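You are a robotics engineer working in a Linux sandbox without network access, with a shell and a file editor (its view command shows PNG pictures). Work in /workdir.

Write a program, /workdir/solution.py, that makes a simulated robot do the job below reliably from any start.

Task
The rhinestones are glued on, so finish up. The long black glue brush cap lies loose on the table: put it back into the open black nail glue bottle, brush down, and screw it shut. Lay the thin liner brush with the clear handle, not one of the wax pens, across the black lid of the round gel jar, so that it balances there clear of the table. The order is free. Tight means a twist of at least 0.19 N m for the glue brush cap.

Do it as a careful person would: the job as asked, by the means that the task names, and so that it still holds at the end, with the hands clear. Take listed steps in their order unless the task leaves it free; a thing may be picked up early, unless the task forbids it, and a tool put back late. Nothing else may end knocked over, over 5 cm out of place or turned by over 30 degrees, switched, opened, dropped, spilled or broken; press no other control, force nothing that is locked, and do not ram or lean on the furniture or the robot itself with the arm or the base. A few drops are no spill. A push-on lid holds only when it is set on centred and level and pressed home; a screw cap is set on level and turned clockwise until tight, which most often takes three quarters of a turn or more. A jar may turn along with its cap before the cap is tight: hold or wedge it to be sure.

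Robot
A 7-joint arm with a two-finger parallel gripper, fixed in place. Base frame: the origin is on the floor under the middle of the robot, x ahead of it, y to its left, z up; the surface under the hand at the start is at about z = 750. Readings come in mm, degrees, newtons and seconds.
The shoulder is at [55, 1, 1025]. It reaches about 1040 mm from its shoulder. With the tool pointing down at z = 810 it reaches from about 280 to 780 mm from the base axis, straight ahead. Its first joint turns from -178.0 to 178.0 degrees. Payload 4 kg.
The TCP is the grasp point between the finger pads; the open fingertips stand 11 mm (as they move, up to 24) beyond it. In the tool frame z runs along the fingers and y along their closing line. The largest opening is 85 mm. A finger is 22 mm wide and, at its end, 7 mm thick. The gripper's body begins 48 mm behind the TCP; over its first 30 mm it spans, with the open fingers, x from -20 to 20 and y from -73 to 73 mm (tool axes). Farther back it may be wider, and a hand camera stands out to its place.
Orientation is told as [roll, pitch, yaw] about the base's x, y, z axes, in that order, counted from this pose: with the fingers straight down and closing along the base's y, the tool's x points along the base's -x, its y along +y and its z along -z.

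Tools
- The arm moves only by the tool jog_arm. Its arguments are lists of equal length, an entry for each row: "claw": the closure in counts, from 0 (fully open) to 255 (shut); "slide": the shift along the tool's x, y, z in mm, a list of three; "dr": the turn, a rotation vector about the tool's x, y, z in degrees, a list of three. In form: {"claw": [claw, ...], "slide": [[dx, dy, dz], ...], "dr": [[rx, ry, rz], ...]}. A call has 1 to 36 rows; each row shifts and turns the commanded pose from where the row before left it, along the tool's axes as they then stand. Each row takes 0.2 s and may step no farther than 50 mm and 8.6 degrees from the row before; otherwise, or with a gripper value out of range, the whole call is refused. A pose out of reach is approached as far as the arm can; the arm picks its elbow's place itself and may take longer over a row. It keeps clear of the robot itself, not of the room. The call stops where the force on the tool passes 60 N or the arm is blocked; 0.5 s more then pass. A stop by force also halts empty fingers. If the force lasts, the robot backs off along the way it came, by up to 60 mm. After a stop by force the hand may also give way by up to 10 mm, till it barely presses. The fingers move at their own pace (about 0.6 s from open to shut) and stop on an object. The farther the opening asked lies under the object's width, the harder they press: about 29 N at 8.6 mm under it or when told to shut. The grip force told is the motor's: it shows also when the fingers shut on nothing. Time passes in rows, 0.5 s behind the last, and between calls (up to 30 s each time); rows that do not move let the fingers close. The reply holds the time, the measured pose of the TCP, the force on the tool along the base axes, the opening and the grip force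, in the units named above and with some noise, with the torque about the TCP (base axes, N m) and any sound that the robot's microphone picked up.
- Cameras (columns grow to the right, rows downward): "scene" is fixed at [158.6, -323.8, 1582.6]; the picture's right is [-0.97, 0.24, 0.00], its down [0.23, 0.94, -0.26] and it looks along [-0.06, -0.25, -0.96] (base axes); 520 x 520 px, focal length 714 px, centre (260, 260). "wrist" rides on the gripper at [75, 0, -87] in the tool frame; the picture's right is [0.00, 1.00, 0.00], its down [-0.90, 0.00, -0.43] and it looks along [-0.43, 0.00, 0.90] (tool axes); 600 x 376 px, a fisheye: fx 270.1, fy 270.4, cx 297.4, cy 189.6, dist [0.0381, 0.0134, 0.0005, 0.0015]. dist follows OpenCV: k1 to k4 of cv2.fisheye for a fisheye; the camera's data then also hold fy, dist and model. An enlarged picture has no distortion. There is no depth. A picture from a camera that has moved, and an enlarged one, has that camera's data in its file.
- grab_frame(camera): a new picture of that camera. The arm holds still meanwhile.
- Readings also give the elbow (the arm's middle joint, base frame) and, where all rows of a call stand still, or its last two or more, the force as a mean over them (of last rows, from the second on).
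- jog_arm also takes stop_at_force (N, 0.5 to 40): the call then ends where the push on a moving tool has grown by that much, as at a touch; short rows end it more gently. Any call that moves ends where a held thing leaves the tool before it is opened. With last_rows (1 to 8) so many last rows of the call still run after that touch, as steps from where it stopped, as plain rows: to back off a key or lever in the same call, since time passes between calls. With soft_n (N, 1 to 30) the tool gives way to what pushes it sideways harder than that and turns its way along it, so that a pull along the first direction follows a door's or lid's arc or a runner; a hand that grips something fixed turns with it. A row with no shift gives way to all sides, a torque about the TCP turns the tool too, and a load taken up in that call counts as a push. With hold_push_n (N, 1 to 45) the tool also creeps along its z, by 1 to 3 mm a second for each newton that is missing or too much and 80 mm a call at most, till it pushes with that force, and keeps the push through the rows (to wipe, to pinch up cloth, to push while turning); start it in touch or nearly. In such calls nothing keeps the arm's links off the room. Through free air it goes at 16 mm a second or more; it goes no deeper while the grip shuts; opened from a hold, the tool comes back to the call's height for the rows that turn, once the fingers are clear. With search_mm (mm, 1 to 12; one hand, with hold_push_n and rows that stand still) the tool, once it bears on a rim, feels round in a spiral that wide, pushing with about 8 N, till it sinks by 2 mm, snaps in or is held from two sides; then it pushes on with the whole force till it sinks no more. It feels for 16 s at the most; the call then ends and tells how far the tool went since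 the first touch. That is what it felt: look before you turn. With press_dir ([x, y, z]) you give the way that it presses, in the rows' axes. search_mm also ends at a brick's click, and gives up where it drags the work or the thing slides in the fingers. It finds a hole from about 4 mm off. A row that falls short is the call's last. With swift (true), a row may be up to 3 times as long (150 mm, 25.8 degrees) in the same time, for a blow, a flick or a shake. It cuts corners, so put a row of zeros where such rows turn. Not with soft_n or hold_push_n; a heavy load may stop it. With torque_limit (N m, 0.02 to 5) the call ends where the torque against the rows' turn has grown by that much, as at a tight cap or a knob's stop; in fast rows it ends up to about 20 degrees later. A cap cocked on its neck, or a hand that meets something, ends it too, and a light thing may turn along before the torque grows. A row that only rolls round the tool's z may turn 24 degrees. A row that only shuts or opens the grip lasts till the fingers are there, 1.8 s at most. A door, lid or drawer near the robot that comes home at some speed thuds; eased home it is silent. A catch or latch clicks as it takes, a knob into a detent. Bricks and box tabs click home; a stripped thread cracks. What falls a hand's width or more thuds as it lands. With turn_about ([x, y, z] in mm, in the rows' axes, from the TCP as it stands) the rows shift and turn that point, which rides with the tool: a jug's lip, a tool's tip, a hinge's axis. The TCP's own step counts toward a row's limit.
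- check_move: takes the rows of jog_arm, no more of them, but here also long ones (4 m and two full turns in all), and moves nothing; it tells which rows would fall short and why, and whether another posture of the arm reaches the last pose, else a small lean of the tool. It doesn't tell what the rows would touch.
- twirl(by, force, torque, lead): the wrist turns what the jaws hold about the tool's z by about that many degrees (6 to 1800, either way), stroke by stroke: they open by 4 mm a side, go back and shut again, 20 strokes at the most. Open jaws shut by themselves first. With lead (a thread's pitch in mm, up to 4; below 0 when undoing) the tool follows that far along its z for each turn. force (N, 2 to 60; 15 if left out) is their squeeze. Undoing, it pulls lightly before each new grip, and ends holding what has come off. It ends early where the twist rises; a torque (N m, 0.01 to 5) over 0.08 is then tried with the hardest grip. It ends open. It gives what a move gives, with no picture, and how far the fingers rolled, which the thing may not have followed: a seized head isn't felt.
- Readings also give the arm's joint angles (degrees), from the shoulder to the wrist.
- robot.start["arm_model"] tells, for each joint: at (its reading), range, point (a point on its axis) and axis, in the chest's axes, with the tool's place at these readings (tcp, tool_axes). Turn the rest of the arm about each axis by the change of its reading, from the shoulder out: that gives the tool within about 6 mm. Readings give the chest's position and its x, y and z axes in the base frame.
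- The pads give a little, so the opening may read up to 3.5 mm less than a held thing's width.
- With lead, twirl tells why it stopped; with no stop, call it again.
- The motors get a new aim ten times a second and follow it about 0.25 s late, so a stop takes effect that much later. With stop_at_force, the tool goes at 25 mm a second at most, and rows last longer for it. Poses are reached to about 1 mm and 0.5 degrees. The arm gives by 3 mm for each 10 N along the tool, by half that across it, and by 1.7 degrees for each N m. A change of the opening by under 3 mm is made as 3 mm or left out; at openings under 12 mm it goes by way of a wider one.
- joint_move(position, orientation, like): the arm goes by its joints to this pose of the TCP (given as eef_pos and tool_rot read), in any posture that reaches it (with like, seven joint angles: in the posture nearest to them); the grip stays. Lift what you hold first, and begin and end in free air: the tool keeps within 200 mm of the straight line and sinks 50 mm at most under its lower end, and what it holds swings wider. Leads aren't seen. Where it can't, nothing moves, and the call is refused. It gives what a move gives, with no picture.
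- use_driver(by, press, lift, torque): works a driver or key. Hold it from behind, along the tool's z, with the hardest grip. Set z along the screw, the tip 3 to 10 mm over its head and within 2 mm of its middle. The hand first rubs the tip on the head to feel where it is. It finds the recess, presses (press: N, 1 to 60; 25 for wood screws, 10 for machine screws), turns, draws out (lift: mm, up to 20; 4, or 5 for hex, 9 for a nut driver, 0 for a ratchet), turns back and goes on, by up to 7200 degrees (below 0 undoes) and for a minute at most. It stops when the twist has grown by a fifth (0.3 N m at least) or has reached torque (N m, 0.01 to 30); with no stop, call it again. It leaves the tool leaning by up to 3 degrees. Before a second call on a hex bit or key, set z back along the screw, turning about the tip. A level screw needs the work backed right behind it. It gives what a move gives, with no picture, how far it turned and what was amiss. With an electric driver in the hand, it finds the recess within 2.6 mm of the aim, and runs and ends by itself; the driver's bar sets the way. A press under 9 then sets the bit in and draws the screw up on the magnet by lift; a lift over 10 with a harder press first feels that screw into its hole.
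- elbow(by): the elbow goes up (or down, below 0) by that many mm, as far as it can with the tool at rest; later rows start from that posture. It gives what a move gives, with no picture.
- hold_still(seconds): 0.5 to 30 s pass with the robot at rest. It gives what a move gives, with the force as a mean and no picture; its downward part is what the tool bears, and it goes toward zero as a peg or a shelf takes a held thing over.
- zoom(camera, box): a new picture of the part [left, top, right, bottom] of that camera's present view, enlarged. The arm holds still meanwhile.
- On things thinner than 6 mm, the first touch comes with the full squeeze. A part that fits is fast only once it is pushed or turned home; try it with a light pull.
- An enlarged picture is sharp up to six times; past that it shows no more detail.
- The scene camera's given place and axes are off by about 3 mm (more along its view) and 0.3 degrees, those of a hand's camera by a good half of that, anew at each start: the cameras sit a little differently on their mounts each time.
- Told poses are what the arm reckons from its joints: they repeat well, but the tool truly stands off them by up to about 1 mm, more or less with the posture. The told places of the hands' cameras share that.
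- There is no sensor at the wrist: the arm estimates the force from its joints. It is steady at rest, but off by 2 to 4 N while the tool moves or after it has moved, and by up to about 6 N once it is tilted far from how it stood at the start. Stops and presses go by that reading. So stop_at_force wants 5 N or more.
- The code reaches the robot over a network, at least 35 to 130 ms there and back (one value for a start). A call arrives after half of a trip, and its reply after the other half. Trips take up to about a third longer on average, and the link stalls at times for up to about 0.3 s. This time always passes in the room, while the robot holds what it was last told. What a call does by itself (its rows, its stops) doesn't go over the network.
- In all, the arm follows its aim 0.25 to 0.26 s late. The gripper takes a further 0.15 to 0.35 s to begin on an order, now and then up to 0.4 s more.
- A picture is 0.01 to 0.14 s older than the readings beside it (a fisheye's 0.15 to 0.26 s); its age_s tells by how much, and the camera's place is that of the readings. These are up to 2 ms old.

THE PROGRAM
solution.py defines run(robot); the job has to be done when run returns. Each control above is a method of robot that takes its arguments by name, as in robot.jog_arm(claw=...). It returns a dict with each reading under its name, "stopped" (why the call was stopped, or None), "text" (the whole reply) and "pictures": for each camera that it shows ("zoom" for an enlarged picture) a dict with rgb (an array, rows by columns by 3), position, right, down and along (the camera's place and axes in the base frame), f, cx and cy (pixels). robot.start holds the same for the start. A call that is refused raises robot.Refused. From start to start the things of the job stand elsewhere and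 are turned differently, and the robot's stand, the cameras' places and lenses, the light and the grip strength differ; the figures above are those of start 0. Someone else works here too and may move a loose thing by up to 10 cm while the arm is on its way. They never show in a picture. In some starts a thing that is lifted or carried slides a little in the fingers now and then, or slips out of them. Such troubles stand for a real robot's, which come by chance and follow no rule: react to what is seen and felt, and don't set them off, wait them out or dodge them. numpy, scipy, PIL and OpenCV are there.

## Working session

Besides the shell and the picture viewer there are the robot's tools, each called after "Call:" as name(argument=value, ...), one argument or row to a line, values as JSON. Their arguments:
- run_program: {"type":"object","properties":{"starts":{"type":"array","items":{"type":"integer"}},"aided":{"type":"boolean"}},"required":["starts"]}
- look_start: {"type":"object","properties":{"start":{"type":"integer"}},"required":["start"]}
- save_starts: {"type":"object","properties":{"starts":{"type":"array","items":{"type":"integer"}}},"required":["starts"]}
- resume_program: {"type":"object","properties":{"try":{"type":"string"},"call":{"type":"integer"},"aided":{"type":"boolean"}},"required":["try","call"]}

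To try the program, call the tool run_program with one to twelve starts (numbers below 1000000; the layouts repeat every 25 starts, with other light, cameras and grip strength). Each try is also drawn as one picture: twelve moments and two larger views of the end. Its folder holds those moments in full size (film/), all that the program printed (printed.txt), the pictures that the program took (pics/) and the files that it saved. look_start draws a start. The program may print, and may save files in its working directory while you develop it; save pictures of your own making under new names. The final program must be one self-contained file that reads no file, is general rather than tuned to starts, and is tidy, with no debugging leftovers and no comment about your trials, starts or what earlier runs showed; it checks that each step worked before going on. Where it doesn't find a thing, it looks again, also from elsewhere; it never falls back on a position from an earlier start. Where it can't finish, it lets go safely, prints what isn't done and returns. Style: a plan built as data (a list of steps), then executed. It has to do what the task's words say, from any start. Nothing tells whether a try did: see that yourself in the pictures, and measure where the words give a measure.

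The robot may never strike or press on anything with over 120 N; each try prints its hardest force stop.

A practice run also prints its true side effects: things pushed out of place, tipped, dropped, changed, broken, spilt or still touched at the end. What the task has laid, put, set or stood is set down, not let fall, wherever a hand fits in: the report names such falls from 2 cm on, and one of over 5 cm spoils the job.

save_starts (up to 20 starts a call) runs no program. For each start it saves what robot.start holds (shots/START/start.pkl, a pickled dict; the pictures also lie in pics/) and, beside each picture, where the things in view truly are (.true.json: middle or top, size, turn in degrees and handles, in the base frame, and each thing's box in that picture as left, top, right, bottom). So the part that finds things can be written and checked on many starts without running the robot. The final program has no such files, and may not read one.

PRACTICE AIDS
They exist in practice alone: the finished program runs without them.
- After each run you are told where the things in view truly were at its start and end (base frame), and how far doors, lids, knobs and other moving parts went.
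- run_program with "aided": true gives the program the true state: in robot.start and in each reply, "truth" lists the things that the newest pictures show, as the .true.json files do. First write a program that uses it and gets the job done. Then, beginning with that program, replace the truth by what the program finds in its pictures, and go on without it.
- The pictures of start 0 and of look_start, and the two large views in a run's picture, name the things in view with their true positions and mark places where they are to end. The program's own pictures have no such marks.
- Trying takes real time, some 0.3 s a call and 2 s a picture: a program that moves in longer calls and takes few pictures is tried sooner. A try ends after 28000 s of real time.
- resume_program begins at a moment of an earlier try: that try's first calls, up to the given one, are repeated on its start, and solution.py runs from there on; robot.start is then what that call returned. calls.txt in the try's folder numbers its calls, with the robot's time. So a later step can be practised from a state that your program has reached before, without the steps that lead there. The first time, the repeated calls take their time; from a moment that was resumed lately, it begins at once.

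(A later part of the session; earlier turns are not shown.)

View /workdir/dev/m.png

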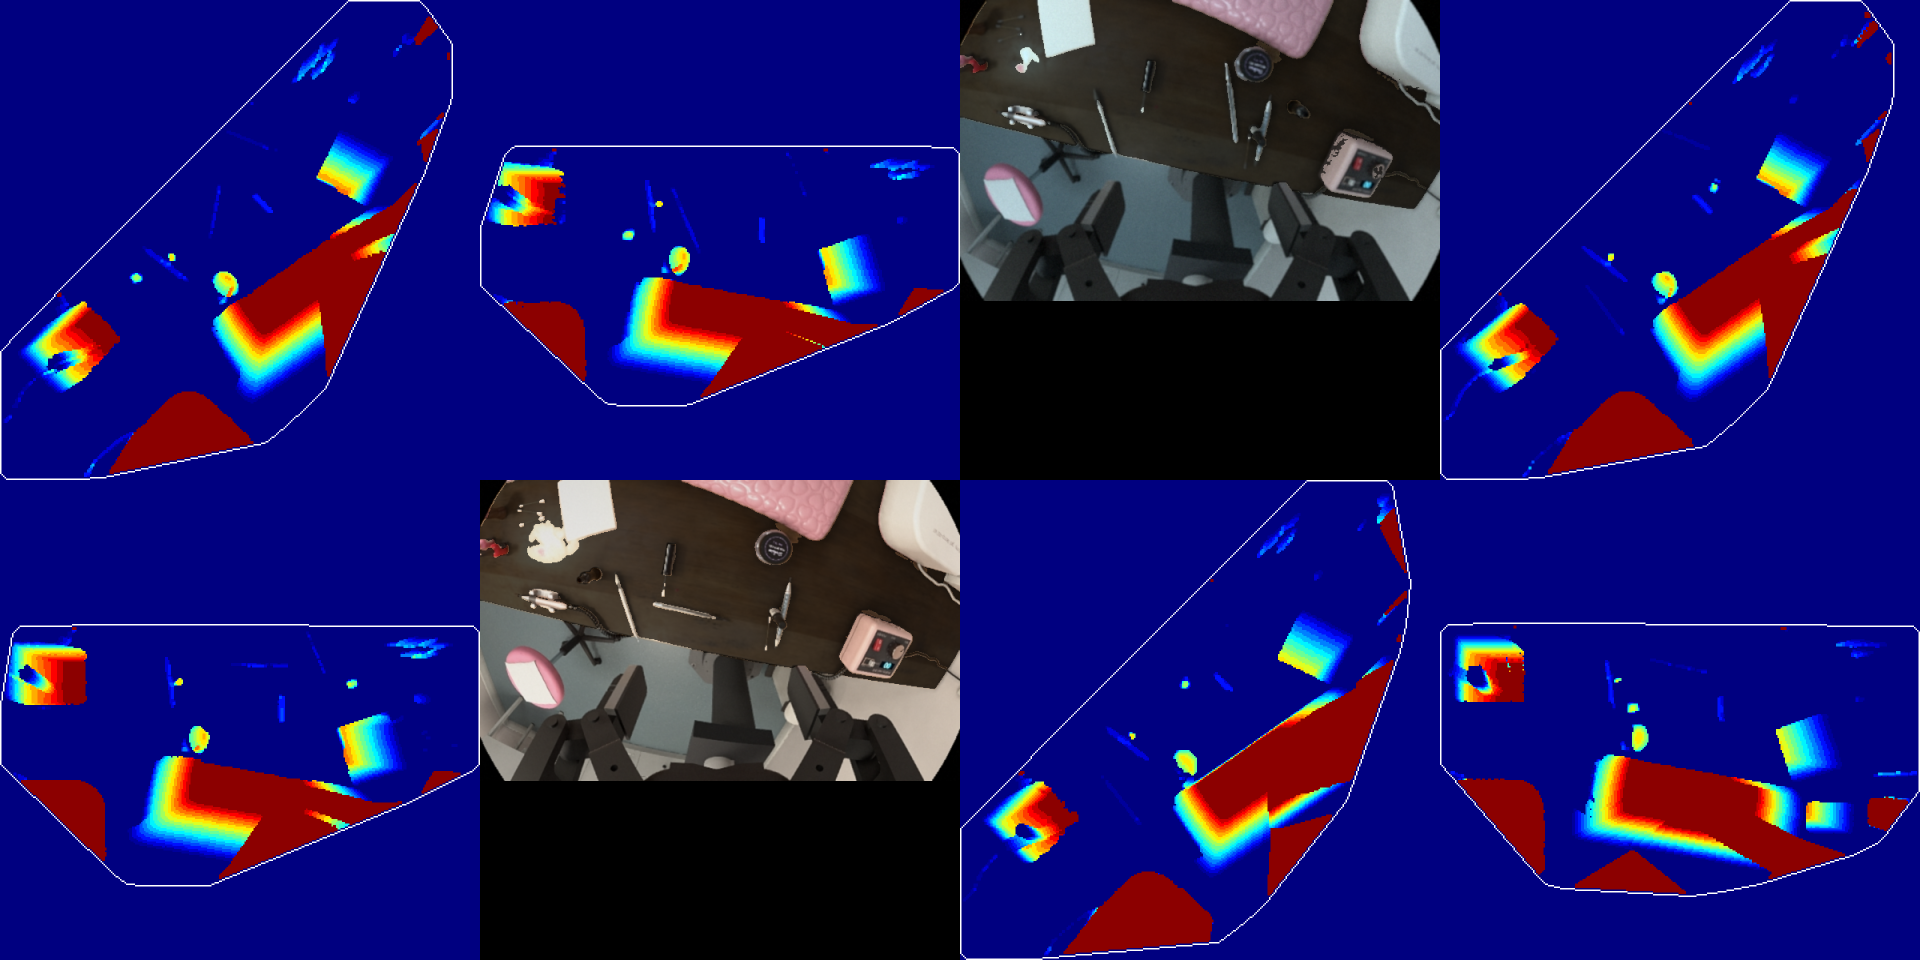

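```bash
cd /workdir; ls; ls dev dev/src runs; cat dev/src/a_head.py dev/src/b_vision.py
```

```text
dev
pics
runs
shots
solution.py
start0
dev:
c1.py
data.py
e1.py
e10.py
e11.py
e12.py
e2.py
e3.py
e4.py
e5.py
e6.py
e7.py
e8.py
e9.py
kin.py
kin_.py
lay.py
lib0.py
list.txt
m.png
mont.py
p1.py
p2.py
p3.py
prof.py
sheet.py
sheet0.png
sheet1.png
sheet2.png
showd.py
src
t1.py
t2.py
t3.py
t4.py
vis.py

dev/src:
a_head.py
b_vision.py
c_fit.py
d_room.py

runs:
002_start1
004_start0
005_start0
006_start0
007_start0
008_start0
009_start0
010_start0
011_start0
012_start0
013_start0
014_start0
015_start0
016_start0
017_start0
018_start0
019_start0
020_start40
020_start41
021_start42
021_start43
021_start44
021_start45
021_start46
021_start48
021_start49
021_start52
021_start55
021_start57
021_start58
021_start64
"""Screw the brush cap onto the nail glue bottle and lay the liner brush across the gel jar.

The job is the list PLAN near the end of this file. Lengths are in mm, angles in degrees.
"""
from collections import namedtuple

import cv2
import numpy as np
from scipy import ndimage
from scipy.spatial.transform import Rotation

TABLE = 750.0
UP = np.array([0.0, 0.0, 1.0])

# The things of the job as turned shapes: (distance along the axis, radius).
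BOTTLE = [(0, 12.15), (2, 12.95), (6, 12.8), (10, 11.5), (15, 10.05), (22, 9.45), (31, 10.3),
          (37, 11.1), (40, 11.3), (43, 8.9), (45.5, 6.3), (57, 6.2)]
HANDLE = [(0, 7.0), (1.5, 7.6), (10, 7.3), (25, 7.1), (45, 7.25), (51, 7.7), (54.3, 8.9),
          (55.5, 8.7)]
BRUSH = [(55.5, 1.1), (76, 1.1), (84, 1.4), (91, 2.4), (95, 2.2)]
STICKER = [(0, 6.25), (0.01, 6.25)]
LINER = [(-77, 4.3), (31, 4.1), (32, 3.5), (70, 0.8)]
JAR = [(0, 29), (30, 29), (32, 25.5), (45, 25.5)]
LID_RING = 17.0         # radius of the ring printed on the jar's lid
CAP_RADIUS = 9.0
LINER_RADIUS = 4.5

Sighting = namedtuple("Sighting", "at heading score")


# ---------------------------------------------------------------- geometry

def unit(v):
    return np.asarray(v, float) / np.linalg.norm(v)


def level(angle):
    """The level unit vector with this bearing."""
    return np.array([np.cos(np.radians(angle)), np.sin(np.radians(angle)), 0.0])


def bearing(v):
    return np.degrees(np.arctan2(v[1], v[0]))


def wrap(angle):
    return (np.asarray(angle) + 180) % 360 - 180


def turn(vector):
    return Rotation.from_rotvec(np.asarray(vector, float), degrees=True).as_matrix()


def turn_between(a, b):
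    """The rotation vector, in the axes of orientation a, that leads to orientation b."""
    return Rotation.from_matrix(a.T @ b).as_rotvec(degrees=True)


def at_height(point, z):
    return np.array([point[0], point[1], z], float)


def apart(a, b):
    """Level distance."""
    return np.hypot(a[0] - b[0], a[1] - b[1])


# ---------------------------------------------------------------- pictures

def project(cam, points):
    d = np.asarray(points, float) - cam["position"]
    x, y, z = d @ cam["right"], d @ cam["down"], d @ cam["along"]
    if cam.get("model") == "fisheye":
        r = np.hypot(x, y) + 1e-9
        t = np.arctan2(r, z)
        scale = t * np.polyval([*cam["dist"][::-1], 1], t * t) / r
    else:
        scale = 1 / np.maximum(z, 1e-3)
    return np.stack([cam["cx"] + cam["f"] * scale * x,
                     cam["cy"] + cam.get("fy", cam["f"]) * scale * y], -1)


def rays(cam, pixels):
    """Directions through pixels of an undistorted picture, of unit length along its view."""
    xy = (np.asarray(pixels, float) - [cam["cx"], cam["cy"]]) / cam["f"]
    return cam["along"] + xy[..., :1] * cam["right"] + xy[..., 1:] * cam["down"]


def inside(cam, pixels):
    height, width = cam["rgb"].shape[:2]
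    return ((pixels >= 0) & (pixels <= [width - 1, height - 1])).all(-1)


def sample(image, pixels):
    return cv2.remap(image, pixels.astype(np.float32), None, cv2.INTER_LINEAR,
                     borderMode=cv2.BORDER_REPLICATE)


def channels(rgb):
    """Brightness, redness and yellowness as logarithms: exposure and cast only shift them."""
    r, g, b = np.moveaxis(np.log(rgb.astype(np.float32) + 8), -1, 0)
    return (r + g + b) / 3, r - g, g - b


def disc(radius):
    size = 2 * max(1, round(radius)) + 1
    return cv2.getStructuringElement(cv2.MORPH_ELLIPSE, (size, size))


def silhouette(cam, size, base, axis, profile):
    """The mask of a turned shape in a picture of this size."""
    side = unit(np.cross(axis, [0.36, 0.48, 0.8]))
    t = np.linspace(0, 2 * np.pi, 64, endpoint=False)[:, None]
    circle = np.cos(t) * side + np.sin(t) * np.cross(axis, side)
    rings = [project(cam, base + s * axis + r * circle) for s, r in profile]
    mask = np.zeros(size[:2], np.uint8)
    for pair in zip(rings, rings[1:]):
        hull = cv2.convexHull(np.round(np.clip(np.vstack(pair), -1e4, 1e4) * 16).astype(np.int32))
        cv2.fillConvexPoly(mask, hull, 1, shift=4)
    return mask


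class Flat:
    """A picture laid onto a level plane, as if it were taken straight from above."""

    def __init__(self, cam, centre, half, step):
        self.centre, self.step, self.middle = centre, step, int(half / step)
        eye = cam["position"]
        self.cam = dict(position=eye, right=level(0), down=level(-90), along=-UP,
                        f=(eye[2] - centre[2]) / step,
                        cx=self.middle + (eye[0] - centre[0]) / step,
                        cy=self.middle - (eye[1] - centre[1]) / step)
        rows, columns = np.indices((2 * self.middle + 1,) * 2)
        self.points = centre + step * np.stack(
            [columns - self.middle, self.middle - rows, 0 * rows], -1)
        pixels = project(cam, self.points)
        self.seen = inside(cam, pixels)
        blur = 0.4 * step * cam["f"] / np.linalg.norm(centre - eye)
        rgb = cv2.GaussianBlur(cam["rgb"].astype(np.float32), (0, 0), blur)
        self.light, _, self.yellow = channels(sample(rgb, pixels))
        self.black = cv2.morphologyEx(np.clip((self.around(self.light) - self.light - 0.3) / 0.6, 0, 1),
                                      cv2.MORPH_CLOSE, disc(1.5 / step))

    def around(self, channel):
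        """The channel with all that is small taken out."""
        every = max(1, round(5 / self.step))
        coarse = ndimage.median_filter(channel[::every, ::every], 17, mode="mirror")
        return cv2.resize(coarse, channel.shape)

    def stencil(self, base, axis, profile):
        """The mask of a shape at the centre, four times finer and then reduced."""
        reach = int(90 / self.step)
        fine = dict(self.cam, f=4 * self.cam["f"],
                    cx=4 * (self.cam["cx"] - self.middle + reach) + 1.5,
                    cy=4 * (self.cam["cy"] - self.middle + reach) + 1.5)
        size = 2 * reach + 1
        mask = silhouette(fine, (4 * size,) * 2, base, axis, profile)
        return cv2.resize(mask.astype(np.float32), (size, size), interpolation=cv2.INTER_AREA)

    def match(self, channel, stencil, rim, faint):
        """Normalised correlation with a stencil and a rim around it; faint contrast counts less."""
        window = cv2.dilate((stencil > 0.2).astype(np.uint8), disc(rim / self.step))
        left, top, width, height = cv2.boundingRect(window)
        middle = len(window) // 2
        part = np.s_[min(top, middle):max(top + height, middle + 1),
                     min(left, middle):max(left + width, middle + 1)]
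        anchor = (middle - part[1].start, middle - part[0].start)
        window = window[part].astype(np.float32) / window.sum()
        model = stencil[part] - (stencil[part] * window).sum()
        model /= np.sqrt((model ** 2 * window).sum())
        channel = channel - channel.mean()
        product, mean, square = (cv2.filter2D(image, -1, kernel, anchor=anchor) for image, kernel in
                                 ((channel, model * window), (channel, window), (channel ** 2, window)))
        return product / np.sqrt(np.maximum(square - mean ** 2, 0) + faint ** 2)


def like_bottle(flat, _):
    return flat.match(flat.black, flat.stencil(flat.centre - 30 * UP, UP, BOTTLE), 4, 0.1)


def like_cap(flat, heading):
    top = flat.centre - 30 * heading
    handle = flat.match(flat.black, flat.stencil(top, heading, HANDLE), 4, 0.1)
    brush = flat.match(flat.light - 2 * flat.yellow, flat.stencil(top, heading, BRUSH), 2.5, 0.1)
    return np.sqrt(np.maximum(handle, 0) * np.maximum(brush, 0))


def like_liner(flat, heading):
    return flat.match(-flat.yellow, flat.stencil(flat.centre, heading, LINER), 4, 0.02)


def like_jar(flat, _):
    def circle(radius):
        return flat.stencil(flat.centre, UP, [(0, radius), (0.01, radius)])

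    lid = flat.match(-flat.yellow, flat.stencil(flat.centre - 45 * UP, UP, JAR), 6, 0.02)
    width = max(0.4, flat.step / 2)
    ring = flat.match(flat.light, circle(LID_RING + width) - circle(LID_RING - width), 1.5, 0.03)
    return np.sqrt(np.maximum(lid, 0) * np.maximum(ring, 0))


# For each thing: its matcher, the height of its centre, its reach from there,
# the step in which its heading is searched, and the match that makes sure of it.
Kind = namedtuple("Kind", "match height size heading_step sure")
KINDS = {"bottle": Kind(like_bottle, 30, 45, 360, 0.7),
         "cap": Kind(like_cap, CAP_RADIUS, 72, 6, 0.65),
         "liner": Kind(like_liner, LINER_RADIUS, 85, 4, 0.75),
         "jar": Kind(like_jar, 45, 45, 360, 0.6)}


def sightings(cam, name, near, span, step, headings=None, count=1):
    """The best matches for a thing within span of a place, best first."""
    kind = KINDS[name]
    flat = Flat(cam, at_height(near, TABLE + kind.height), span + kind.size, step)
    best = np.full(flat.seen.shape, -1.0)
    angles = np.zeros(flat.seen.shape)
    for angle in np.arange(0, 360, kind.heading_step) if headings is None else headings:
        score = kind.match(flat, level(angle))
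        angles[score > best] = angle
        best = np.maximum(best, score)
    best[~flat.seen | (np.abs(flat.points - flat.centre).max(-1) > span)] = -1
    found = []
    while len(found) < count and best.max() > -1:
        peak = np.unravel_index(best.argmax(), best.shape)
        found.append(Sighting(flat.points[peak], level(angles[peak]), best[peak]))
        best[np.linalg.norm(flat.points - flat.points[peak], axis=-1) < 0.6 * kind.size] = -1
    return found


def sharpen(cam, name, rough, span):
    """A closer match around an earlier sighting, or None if that is out of the picture."""
    found = sightings(cam, name, rough.at, span, 1.0)
    if not found:
        return None
    swing = KINDS[name].heading_step % 360
    headings = bearing(found[0].heading) + np.arange(-swing, swing + 1)
    return (sightings(cam, name, found[0].at, 4, 0.4, headings) or found)[0]
```

```bash
cd /workdir; cat dev/src/c_fit.py dev/src/d_room.py; cat dev/lib0.py dev/kin_.py
```

```text
def outline(cam, base, axis, profile, behind=None):
    """Pixels along a shape's outline, their outward normals and their points in space."""
    mask = silhouette(cam, cam["rgb"].shape, base, axis, profile)
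    contours = cv2.findContours(mask, cv2.RETR_EXTERNAL, cv2.CHAIN_APPROX_NONE)[0]
    pixels = np.vstack([np.zeros((0, 2), int)] + [c[::3, 0] for c in contours])
    pixels = pixels[inside(cam, pixels - 4) & inside(cam, pixels + 4)]
    if behind:
        cover = cv2.dilate(silhouette(cam, mask.shape, base, axis, behind), disc(4))
        pixels = pixels[cover[pixels[:, 1], pixels[:, 0]] == 0]
    slopes = np.gradient(cv2.GaussianBlur(mask.astype(np.float32), (0, 0), 2.5))
    normals = -np.stack([s[pixels[:, 1], pixels[:, 0]] for s in slopes[::-1]], -1)
    normals /= np.linalg.norm(normals, axis=1, keepdims=True) + 1e-9
    heights = np.linspace(profile[0][0], profile[-1][0], 40)
    centres = base + heights[:, None] * axis - cam["position"]
    ray = rays(cam, pixels)
    depth = (centres @ axis) / (ray @ axis)[:, None]
    miss = (np.linalg.norm(depth[..., None] * ray[:, None] - centres, axis=-1)
            - np.interp(heights, *zip(*profile)))
    depth = depth[np.arange(len(ray)), miss.argmin(1)]
    return pixels.astype(float), normals, cam["position"] + depth[:, None] * ray


def fit_outline(cams, parts, base, axis, shifts, tilts=(), reach=(3, 2, 1, 0.6, 0.4, 0.4)):
    """Move a shape until its outline lies on the edges in the pictures.

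    parts lists (profile, +1 if darker than its surroundings else -1, profile that may hide it).
    The shape may shift along shifts and tilt about tilts. Also returns the share of the
    outline that found an edge.
    """
    lights = [cv2.GaussianBlur(np.sqrt(cam["rgb"].mean(-1, dtype=np.float32)), (0, 0), 1.2)
              for cam in cams]
    share = 0.0
    for width in reach:
        rows, gaps, weights = [], [], []
        for cam, light in zip(cams, lights):
            scale = cam["f"] / np.linalg.norm(base - cam["position"])
            steps = np.arange(-np.ceil(width * scale) - 1, np.ceil(width * scale) + 1.1, 0.25)
            for profile, sign, behind in parts:
                pixels, normals, points = outline(cam, base, axis, profile, behind)
                if not len(pixels):
                    continue
                lines = sample(light, pixels[:, None] + steps[:, None] * normals[:, None])
                rise = sign * (lines[:, 8:] - lines[:, :-8]) / 2
                gaps.append(steps[4:-4][rise.argmax(1)] / scale)
                weights.append(np.clip(rise.max(1) / 0.3 - 0.3, 0, 1))
                moves = list(shifts) + [np.cross(t, points - base) / 50 for t in tilts]
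                rows.append(np.stack([((project(cam, points + m) - pixels) * normals).sum(1)
                                      for m in moves], -1) / scale)
        if not rows:
            break
        rows, gaps, weights = np.vstack(rows), np.concatenate(gaps), np.concatenate(weights)
        move = np.zeros(rows.shape[1])
        for tolerance in width * np.geomspace(1, 0.25, 8):
            w = weights / (1 + ((gaps - rows @ move) / tolerance) ** 2) ** 2
            move = np.linalg.solve(rows.T * w @ rows + 0.02 * np.eye(len(move)), rows.T * w @ gaps)
        share = np.mean((np.abs(gaps - rows @ move) < 0.25) & (weights > 0.3))
        base = base + move[:len(shifts)] @ np.array(shifts)
        for amount, tilt in zip(move[len(shifts):], tilts):
            axis = turn(tilt * np.degrees(amount / 50)) @ axis
    return base, axis, share


# ---------------------------------------------------------------- room to move

def bare_wood(cam):
    """The mask of the bench's bare top: the yellowest wide surface in the picture."""
    light, _, yellow = channels(cv2.GaussianBlur(cam["rgb"], (0, 0), 0.8))
    wood = yellow > np.percentile(yellow[light > np.log(70)], 85) - 0.22
    wood &= light > np.median(light[wood]) - 0.7
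    return cv2.erode(wood.astype(np.float32), np.ones((2, 2)))


class Room:
    """What stands on the bench: all space through which no picture shows bare wood."""

    CELL = 3.0

    def __init__(self, cams, centre, half=480):
        steps = np.arange(-half, half, self.CELL)
        cells = np.stack(np.meshgrid(steps, steps, [0], indexing="ij"), -1)[:, :, 0]
        cells += at_height(centre, TABLE)
        woods = [bare_wood(cam) for cam in cams]
        solid = np.ones(cells.shape[:2], bool)
        layers = []
        for height in np.arange(3, 106, 6):
            for cam, wood in zip(cams, woods):
                pixels = project(cam, cells + height * UP)
                solid &= ~(inside(cam, pixels) & (sample(wood, pixels) > 0.5))
            if not layers:
                bare = ndimage.binary_opening(~solid, iterations=4)
                self.edge = cv2.convexHull(cells[bare][:, :2].astype(np.float32))
                bench = np.zeros(solid.shape, np.uint8)
                cv2.fillConvexPoly(bench, cv2.convexHull(np.int32(np.argwhere(bare)[:, ::-1])), 1)
                solid &= ndimage.binary_erosion(bench, iterations=2)
            layers.append(ndimage.binary_opening(solid, np.ones((2, 2))))
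        block = np.stack(layers, -1)
        i, j, k = np.nonzero(block & ~ndimage.binary_erosion(block))
        self.points = cells[i, j] + (3 + 6 * k)[:, None] * UP

    def inland(self, point):
        """How far a point is from the bench's edge; below zero beyond it."""
        return cv2.pointPolygonTest(self.edge, (float(point[0]), float(point[1])), True)


import numpy as np, cv2, pickle, os
from scipy.spatial.transform import Rotation as Rot
R0=np.diag([-1.,1,-1])
def rot_of(rpy): return Rot.from_euler('xyz',rpy,degrees=True).as_matrix()@R0
def rpy_of(R): return Rot.from_matrix(R@R0).as_euler('xyz',degrees=True)
def rv(v): return Rot.from_rotvec(np.asarray(v,float),degrees=True).as_matrix()
def down(yaw): return rot_of([0,0,yaw])
class Arm:
    def __init__(s,robot):
        s.r=robot; s.claw=0; s.take(robot.start); s.n=0; s.cp=s.p.copy(); s.cR=s.R.copy()
    def take(s,o):
        s.o=o
        if 'eef_pos' in o:
            s.p=np.array(o['eef_pos'],float); s.R=rot_of(o['tool_rot'])
        return o
    def rows(s,p,R,step=40,ang=8):
        d=np.asarray(p,float)-s.cp; w=Rot.from_matrix(s.cR.T@R).as_rotvec(degrees=True)
        n=max(1,int(np.ceil(max(np.linalg.norm(d)/step,np.linalg.norm(w)/ang))))
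        sl=[];dr=[];Rc=s.cR
        for i in range(n):
            sl.append((Rc.T@d/n).tolist()); dr.append((w/n).tolist()); Rc=Rc@rv(w/n)
        return sl,dr
    def go(s,p,R=None,step=40,ang=8,**k):
        R=s.cR if R is None else R
        sl,dr=s.rows(p,R,step,ang)
        for i in range(0,len(sl),36):
            o=s.take(s.r.jog_arm(claw=[s.claw]*len(sl[i:i+36]),slide=sl[i:i+36],dr=dr[i:i+36],**k))
            if o['stopped']: break
        s.cp,s.cR=(s.p.copy(),s.R.copy()) if o['stopped'] else (np.array(p,float),R)
        print('go',np.round(p,1),'err',np.round(s.p-p,2),np.round(Rot.from_matrix(s.R@R.T).as_rotvec(degrees=True),2),'F',o['contact_force'],'gap',o['finger_gap'],o['stopped'],'q',o['joint angles'])
        return o
    def grip(s,c,n=1):
        s.claw=int(c); o=s.take(s.r.jog_arm(claw=[s.claw]*n,slide=[[0,0,0]]*n,dr=[[0,0,0]]*n))
        print('grip',c,o['finger_gap'],o['gripper_force'],o['contact_force']); return o
def project(c,P):
    d=np.asarray(P,float)-c['position']; x=d@c['right']; y=d@c['down']; z=d@c['along']
    if c.get('model')=='fisheye':
        r=np.hypot(x,y)+1e-9; t=np.arctan2(r,z); k=c['dist']; td=t*(1+k[0]*t**2+k[1]*t**4+k[2]*t**6+k[3]*t**8)
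        return np.stack([c['cx']+c['f']*td*x/r,c['cy']+c['fy']*td*y/r],-1)
    return np.stack([c['cx']+c['f']*x/z,c['cy']+c.get('fy',c['f'])*y/z],-1)
def zoom_at(robot,cam,name,P,half):
    u,v=project(cam,P); h,w=cam['rgb'].shape[:2]
    u=np.clip(u,half,w-half); v=np.clip(v,half,h-half)
    o=robot.zoom(camera=name,box=[int(u-half),int(v-half),int(u+half),int(v+half)])
    return o
def T(o,name):
    for t in o['truth']:
        if t['name']==name: return t

def claw_for(gap): return int(np.clip(round(255-gap*3.0),0,255))
def jm(a,p,R,like=None):
    k={} if like is None else {'like':[float(x) for x in like]}
    o=a.take(a.r.joint_move(position=[float(x) for x in p],orientation=[float(x) for x in rpy_of(R)],**k))
    a.cp=np.array(p,float); a.cR=R
    print('jm',np.round(p,1),'err',np.round(a.p-p,2),np.round(Rot.from_matrix(a.R@R.T).as_rotvec(degrees=True),2),o['stopped'],o['joint angles'],o['contact_force'])
    return o
def travel(a,k,p,R,q=None):
    p=np.asarray(p,float); q0=np.array(a.o['joint angles'])
    q=k.ik(p,R,q0) if q is None else q
    p0,R0_=k.fk(q0)[:2]; p1,R1=k.fk(q)[:2]
    pts=[]
    for t in np.linspace(0,1,200):
        pp,RR=k.fk(q0+(q-q0)*t)[:2]
        pp=pp+(a.cp-p0)*(1-t)+(p-p1)*t; pp[2]=max(pp[2],min(a.cp[2],p[2]))
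        pts.append((pp,RR))
    pts[-1]=(p,R)
    sl=[];dr=[];cp,cR=a.cp,a.cR
    for i,(pp,RR) in enumerate(pts):
        w=Rot.from_matrix(cR.T@RR).as_rotvec(degrees=True)
        if i==len(pts)-1 or np.linalg.norm(pp-cp)>30 or np.linalg.norm(w)>6.5:
            sl.append((cR.T@(pp-cp)).tolist()); dr.append(w.tolist()); cp,cR=pp,RR
    for i in range(0,len(sl),36):
        o=a.take(a.r.jog_arm(claw=[a.claw]*len(sl[i:i+36]),slide=sl[i:i+36],dr=dr[i:i+36]))
    a.cp,a.cR=p,R
    print('travel',len(sl),np.round(p,1),'err',np.round(a.p-p,2),np.round(Rot.from_matrix(a.R@R.T).as_rotvec(degrees=True),2),o['stopped'],o['joint angles'],np.round(q),o['contact_force'])
def wz(robot,P,half):
    w=robot.grab_frame(camera='wrist')['pictures']['wrist']; return zoom_at(robot,w,'wrist',P,half)
def show(o):
    print('    ',' | '.join(str(t['name'][:6])+' '+' '.join(str(v) for k,v in t.items() if k not in('box','size','name')) for t in o['truth'] if 'glue' in t['name']))

def brief(o):
    skip=('time','tool_rot','elbow','chest','joint angles','mean f')
    print('; '.join(l for l in o['text'].split('\n') if not l.startswith(skip)))
def sync(a):
    a.cp=a.p.copy(); a.cR=a.R.copy()
def rel(o):
    c=T(o,'glue brush cap'); b=T(o,'nail glue bottle')
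    if not c or not b: return None
    return 'rel',(c['yaw']-b['yaw'])%360,'b',b['centre'][:2],b['yaw'],b['tilt'],'cap',c['yaw'],c['foot_top_z']
import io,contextlib
def quiet(f,*x,**k):
    with contextlib.redirect_stdout(io.StringIO()): return f(*x,**k)
def press(a,xy,yaw,F,n=4):
    for i in range(n):
        f=a.o['contact_force'][2]; 
        p=a.cp+np.r_[np.array(xy)-a.p[:2],-(F-f)*0.68]
        R=down(yaw)@a.R.T@a.cR
        quiet(a.go,p,R,step=6)
        if i>0 and abs(a.o['contact_force'][2]-F)<1.2: break
def settle(a,p,R):
    quiet(a.go,p,R); sync(a); quiet(a.go,p,R)
import numpy as np
from scipy.spatial.transform import Rotation as Rot
def turn(axis,deg):
    a=np.radians(deg); x,y,z=axis; K=np.array([[0,-z,y],[z,0,-x],[-y,x,0]])
    return np.eye(3)+np.sin(a)*K+(1-np.cos(a))*K@K
def wrap(a): return (np.asarray(a)+180)%360-180
class Kin:
    def __init__(s,start):
        m=start['arm_model']; C=np.array(start['chest axes']).T; c=np.array(start['chest position'])
        s.at=np.array(m['at']); s.lim=np.array(m['range'])
        s.pt=np.array(m['point'])@C.T+c; s.ax=np.array(m['axis'])@C.T; s.ax/=np.linalg.norm(s.ax,axis=1)[:,None]
        s.tcp=C@np.array(m['tcp'])+c; s.R=C@np.array(m['tool_axes']).T
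        t,s.Rz,P,A=s.fk(np.zeros(7))
        s.S=np.r_[P[0,:2],P[1,2]]; s.l1=P[3,2]-P[1,2]; s.l2=P[5,2]-P[3,2]; s.l3=t[2]-P[5,2]
        s.sg=np.sign(A.sum(1))
    def fk(s,q):
        R=np.eye(3); t=np.zeros(3); P=[];A=[]
        for i in range(7):
            P.append(R@s.pt[i]+t); A.append(R@s.ax[i])
            Q=turn(s.ax[i],q[i]-s.at[i]); t=t+R@(s.pt[i]-Q@s.pt[i]); R=R@Q
        return R@s.tcp+t,R@s.R,np.array(P),np.array(A)
    def postures(s,p,R,swivels=(0,-20,20,-40,40,-60,60)):
        W=p-R[:,2]*s.l3; d=W-s.S; L=np.linalg.norm(d); d/=L
        c=(s.l1**2+L*L-s.l2**2)/(2*s.l1*L); out=[]
        if abs(c)>=1: return out
        up=np.array([0,0,1.])-d*d[2]; up/=np.linalg.norm(up); Z=[0,0,1];Y=[0,1,0]
        for sw in swivels:
            u=d*c+np.sqrt(1-c*c)*(turn(d,sw)@up); f=(W-s.S-u*s.l1)/s.l2
            a1=np.degrees(np.arctan2(u[1],u[0])); a2=np.degrees(np.arccos(u[2])); M=turn(Z,a1)@turn(Y,a2); v=M.T@f
            a3=np.degrees(np.arctan2(v[1],v[0])); a4=np.degrees(np.arccos(v[2])); M=M@turn(Z,a3)@turn(Y,a4); N=M.T@R@s.Rz.T
            a5=np.degrees(np.arctan2(N[1,2],N[0,2])); a6=np.degrees(np.arccos(np.clip(N[2,2],-1,1))); a7=np.degrees(np.arctan2(N[2,1],-N[2,0]))
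            for w in ((a5,a6,a7),(a5+180,-a6,a7+180)):
                q=wrap(np.array([a1,a2,a3,a4,*w])*s.sg)
                m=min((q-s.lim[:,0]).min(),(s.lim[:,1]-q).min())
                if m>0: out.append((sw,m,q))
        return out
    def ik(s,p,R,q0):
        c=s.postures(np.asarray(p,float),R)
        if not c: return None
        return min(c,key=lambda e:abs(e[0])+3*max(0,15-e[1])+0.1*np.abs(e[2]-q0).sum())[2]
```

```bash
cd /workdir; cat dev/e4.py; echo ------; cat dev/e10.py; echo -----; cat dev/e11.py; echo -----; cat dev/e12.py; echo ------; cat dev/c1.py; echo -----; cat dev/data.py dev/vis.py
```

```text
def run(robot):
    a=Arm(robot); s=robot.start; k=Kin(s); sc=s['pictures']['scene']
    b=np.array(T(s,'nail glue bottle')['centre']); c=np.array(T(s,'glue brush cap')['centre'])
    ax=np.array([-0.01,1,0.]); ax/=np.linalg.norm(ax)
    ph=np.radians(15)
    z=np.sin(ph)*ax+np.cos(ph)*np.array([0,0,-1.]); x=-np.cos(ph)*ax+np.sin(ph)*np.array([0,0,-1.]); y=np.cross(z,x); R=np.c_[x,y,z]
    g=c+ax*(-47.5+18); 
    low=24.1*np.cos(ph)+11*np.sin(ph)-1
    tz=751.2+low
    p=g-z*((tz-759)/np.cos(ph)); p[2]=tz
    a.grip(claw_for(32))
    travel(a,k,p+[0,0,80],R)
    a.go(p+[0,0,15]); a.go(p,step=5,stop_at_force=8)
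    a.grip(255)
    at=a.R.T@ax; gt=a.R.T@(g-a.p); print('in hand',at,gt)
    a.go(p+[0,0,80]); a.go(p+[-20,80,150])
    az=np.array([0.5,-0.866,0])
    z=az*np.cos(ph)+np.array([0,0,-1])*np.sin(ph); x=az*np.sin(ph)+np.array([0,0,1])*np.cos(ph); R2=np.c_[x,np.cross(z,x),z]
    tip=gt+at*77
    p2=np.array([b[0],b[1],807+4])-R2@tip
    travel(a,k,p2+[0,0,60],R2)
    a.go(p2); a.go(p2)
    wz(robot,[b[0],b[1],830],60)
    show(zoom_at(robot,sc,'scene',[b[0],b[1],830],45))
    for d in (14,30,40,46,52,58,64):
        o=a.go(p2-[0,0,d],step=3,stop_at_force=6)
        show(zoom_at(robot,sc,'scene',[b[0],b[1],830],45)); print(o['text'][-300:] if o['stopped'] else '')
        if o['stopped']: break
    wz(robot,[b[0],b[1],830],60)
    a.grip(claw_for(24)); show(zoom_at(robot,sc,'scene',[b[0],b[1],830],45))
    a.grip(claw_for(40))
    a.go(a.cp-R2[:,2]*50,step=10); show(wz(robot,[b[0],b[1],810],70))
    a.go(a.cp+[0,0,80])
    travel(a,k,[b[0],b[1],920],down(0))
    show(wz(robot,[b[0],b[1],830],50))
------
GAP=0
def run(robot):
    a=Arm(robot); s=pickle.load(open('/workdir/shots/0/start.pkl','rb')); k=Kin(s); sc=s['pictures']['scene']
    a.claw=165; c=[241,-568]
    look=lambda: zoom_at(robot,sc,'scene',[c[0],c[1],830],45)
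    P=np.array([c[0],c[1],885.])
    a.go(P,down(130)); sync(a); a.go(P,down(130)); a.grip(claw_for(GAP))
    a.go(P-[0,0,8])
    for d in (11,13,16,20,24,28,32,36,40):
        o=a.go(P-[0,0,d])
        if o['contact_force'][2]>44: break
    for i in range(4):
        o=a.go(a.cp,a.cR@rv([0,0,15]),ang=2.5)
        print(rel(wz(robot,[c[0],c[1],845],50)))
    a.go(P,step=5)
    print(rel(look()))
-----
def run(robot):
    a=Arm(robot); s=pickle.load(open('/workdir/shots/0/start.pkl','rb')); k=Kin(s); sc=s['pictures']['scene']
    a.claw=135; c=[234,-561]
    look=lambda: zoom_at(robot,sc,'scene',[c[0],c[1],830],45)
    a.go([234,-561,900],down(135)); sync(a)
    lim=0.1; log=[]
    for stroke in range(9):
        F=[24,24,24,24,24,12,12,24,24][stroke]
        yaw=265
        settle(a,[*c,880],down(yaw)); settle(a,[*c,845],down(yaw)); quiet(a.grip,255)
        z0=a.p[2]; res=[]
        while yaw>-10:
            press(a,c,yaw,F); f=a.o['contact_force'][2]
            o=a.take(robot.jog_arm(claw=[255]*8,slide=[[0,0,0]]*8,dr=[[0,0,2.5]]*8,torque_limit=lim))
            st=bool(o['stopped']); res.append(f"{lim:.2f}{'S' if st else '-'}")
            log.append((stroke,F,f,lim,st,a.p[2],o['wrist_torque'][2]))
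            if st: sync(a)
            else: a.cR=a.cR@rv([0,0,20])
            y=rpy_of(a.R)[2]; yaw+=(y-yaw+180)%360-180
            lim=max(0.02,lim+(0.02 if st else -0.02))
        press(a,c,yaw,1); quiet(a.grip,165); sync(a); quiet(a.go,a.p+[0,0,40]); sync(a)
        o=look(); print(stroke,F,' '.join(res),rel(o)); c=T(o,'nail glue bottle')['centre'][:2] if T(o,'nail glue bottle') else c
        quiet(a.go,a.p,down(120))
    pickle.dump(log,open('log.pkl','wb'))
-----
def run(robot):
    a=Arm(robot); s=robot.start; k=Kin(s); sc=s['pictures']['scene']
    l=T(s,'liner brush'); c=np.array(l['centre']); j=np.array(T(s,'gel jar lid')['centre'])
    P=np.array([260,-560,950.]); xv=(sc['position']-P); xv/=np.linalg.norm(xv)
    zv=np.array([0.5,-0.8,0]); zv-=xv*(zv@xv); zv/=np.linalg.norm(zv)
    a.go(a.p+[200,0,0])
    Rp=np.c_[xv,np.cross(zv,xv),zv]
    travel(a,k,P,Rp); out=[]
    for g in (18,26,36,0):
        a.grip(claw_for(g))
        o=zoom_at(robot,sc,'scene',P-zv*60,110); out.append((a.p,a.R,o['pictures']['zoom'],a.o['finger_gap']))
    pickle.dump(out,open('prof.pkl','wb'))
    a.grip(claw_for(24))
    R=down(l['yaw'])
    travel(a,k,[c[0],c[1],880],R)
    wz(robot,c,130)
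    a.go([c[0],c[1],782]); a.go([c[0],c[1],765],step=3,stop_at_force=6); a.go(a.cp+[0,0,1.2]); a.grip(255)
    z0=a.p[2]
    a.go([c[0],c[1],860]); o=wz(robot,a.p,130); print(T(o,'liner brush'))
    a.go([j[0],j[1],860],down(0)); a.go([j[0],j[1],z0+45+5]); a.go([j[0],j[1],z0+45-8],step=2,stop_at_force=6)
    print(T(zoom_at(robot,sc,'scene',j,70),'liner brush'))
    a.go(a.cp+[0,0,0.6])
    a.grip(claw_for(14)); print(T(wz(robot,j,100),'liner brush'))
    a.grip(claw_for(24)); a.go(a.cp+[0,0,60],step=8)
    for i in range(4):
        print(T(zoom_at(robot,sc,'scene',j,70),'liner brush')); robot.hold_still(seconds=10)
    wz(robot,j,100)
------
def run(robot):
    a=Arm(robot); s=robot.start; k=Kin(s); sc=s['pictures']['scene']; D={'start':{x:y for x,y in s.items()},'shots':[]}
    w0=s['pictures']['wrist']; R=a.R; p=a.p
    mount={n:R.T@(w0[n]-(p if n=='position' else 0)) for n in('position','right','down','along')}
    def wcam():
        c=dict(w0)
        for n in mount: c[n]=a.R@mount[n]+(a.p if n=='position' else 0)
        return c
    tr={t['name']:t for t in s['truth']}
    def keep(tag,o,name='zoom'):
        for t in o.get('truth',[]): tr.setdefault(t['name'],t)
        D['shots'].append(dict(tag=tag,cam=o['pictures'][name],p=a.p.copy(),R=a.R.copy(),truth=o.get('truth'),gap=a.o['finger_gap']))
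    for r in range(3):
        for c in range(3):
            keep('tile',robot.zoom(camera='scene',box=[c*172,r*172,c*172+176,r*172+176]))
    P=lambda n:np.array(tr[n]['centre'],float)
    mid=(P('gel jar lid')+P('glue brush cap'))/2 if 'glue brush cap' in tr else P('gel jar lid')
    S=np.array([60,0.]); b0=np.degrees(np.arctan2(*(mid[:2]-S)[::-1])); r0=np.linalg.norm(mid[:2]-S)
    def still(): a.take(robot.jog_arm(claw=[a.claw],slide=[[0,0,0]],dr=[[0,0,0]]))
    for db in(-20,20,0):
        b=np.radians(b0+db); rr=r0-40
        quiet(travel,a,k,[60+rr*np.cos(b),rr*np.sin(b),1040],down(b0+db+180)); still()
        keep('wide',robot.grab_frame(camera='wrist'),'wrist')
    for x in(90,300-105,300): keep('wtile',robot.zoom(camera='wrist',box=[x,0,x+210,210]))
    def inspect(tag,c,yaw,half,z=900,off=30):
        R=down(yaw); c=c+np.r_[np.random.uniform(-5,5,2),0]
        quiet(travel,a,k,np.r_[c[:2]-R[:2,0]*off,z],R); still()
        keep(tag,zoom_at(robot,wcam(),'wrist',c,half))
    bear=lambda c:np.degrees(np.arctan2(c[1],c[0]-60))
    def near(yaw,c):
        return yaw if abs(wrap(yaw-bear(c)-180))<=90 else yaw+180
    c=P('liner brush'); inspect('liner',c,near(tr['liner brush']['yaw'],c),105,z=920)
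    c=P('gel jar lid'); inspect('jar',c,bear(c)+180,65,z=920,off=50)
    if 'glue brush cap' in tr:
        c=P('glue brush cap'); inspect('cap',c,tr['glue brush cap']['yaw']+90,80)
    c=P('nail glue bottle')
    for d in(90,270): inspect('bottle',c,bear(c)+d,50,off=0)
    D['truth']=tr
    pickle.dump(D,open('data.pkl','wb'))
    for sh in D['shots'][9:]: print(sh['tag'],np.round(sh['R'].T@(sh['cam']['position']-sh['p']),1),end='; ')
-----
import sys,glob; sys.path.insert(0,'/workdir/dev')
import pickle, numpy as np, cv2
RUNS=sorted(glob.glob('/workdir/runs/02[01]_start*/data.pkl'))
def get(i):
    D=pickle.load(open(RUNS[i],'rb')); D['id']=RUNS[i].split('/')[-2][9:]
    for s in D['shots']:
        if s['tag']!='tile':
            s['cam']['told']=s['cam']['position']; s['cam']['position']=s['p']+s['R']@[75,0,-86.8]
    D['by']=lambda tag:[s['cam'] for s in D['shots'] if s['tag']==tag]
    D['xy']=lambda n:np.array(D['truth'][n]['centre'][:2])
    return D
from data import *
import time, json
from mont import mont
exec(''.join(open('/workdir/dev/src/'+f).read() for f in('a_head.py','b_vision.py','c_fit.py')))
def pic(f):
    c={k:np.array(v) if isinstance(v,list) else v for k,v in json.load(open(f+'.json')).items()}; c['rgb']=cv2.imread(f+'.png')[...,::-1].copy(); return c
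def draw(cam,items,gain=1.6):
    im=cv2.convertScaleAbs(cam['rgb'][...,::-1].copy(),alpha=gain)
    for base,axis,prof in items:
        for u,v in outline(cam,base,axis,prof)[0].astype(int): im[v,u]=(0,255,0)
    return im
```

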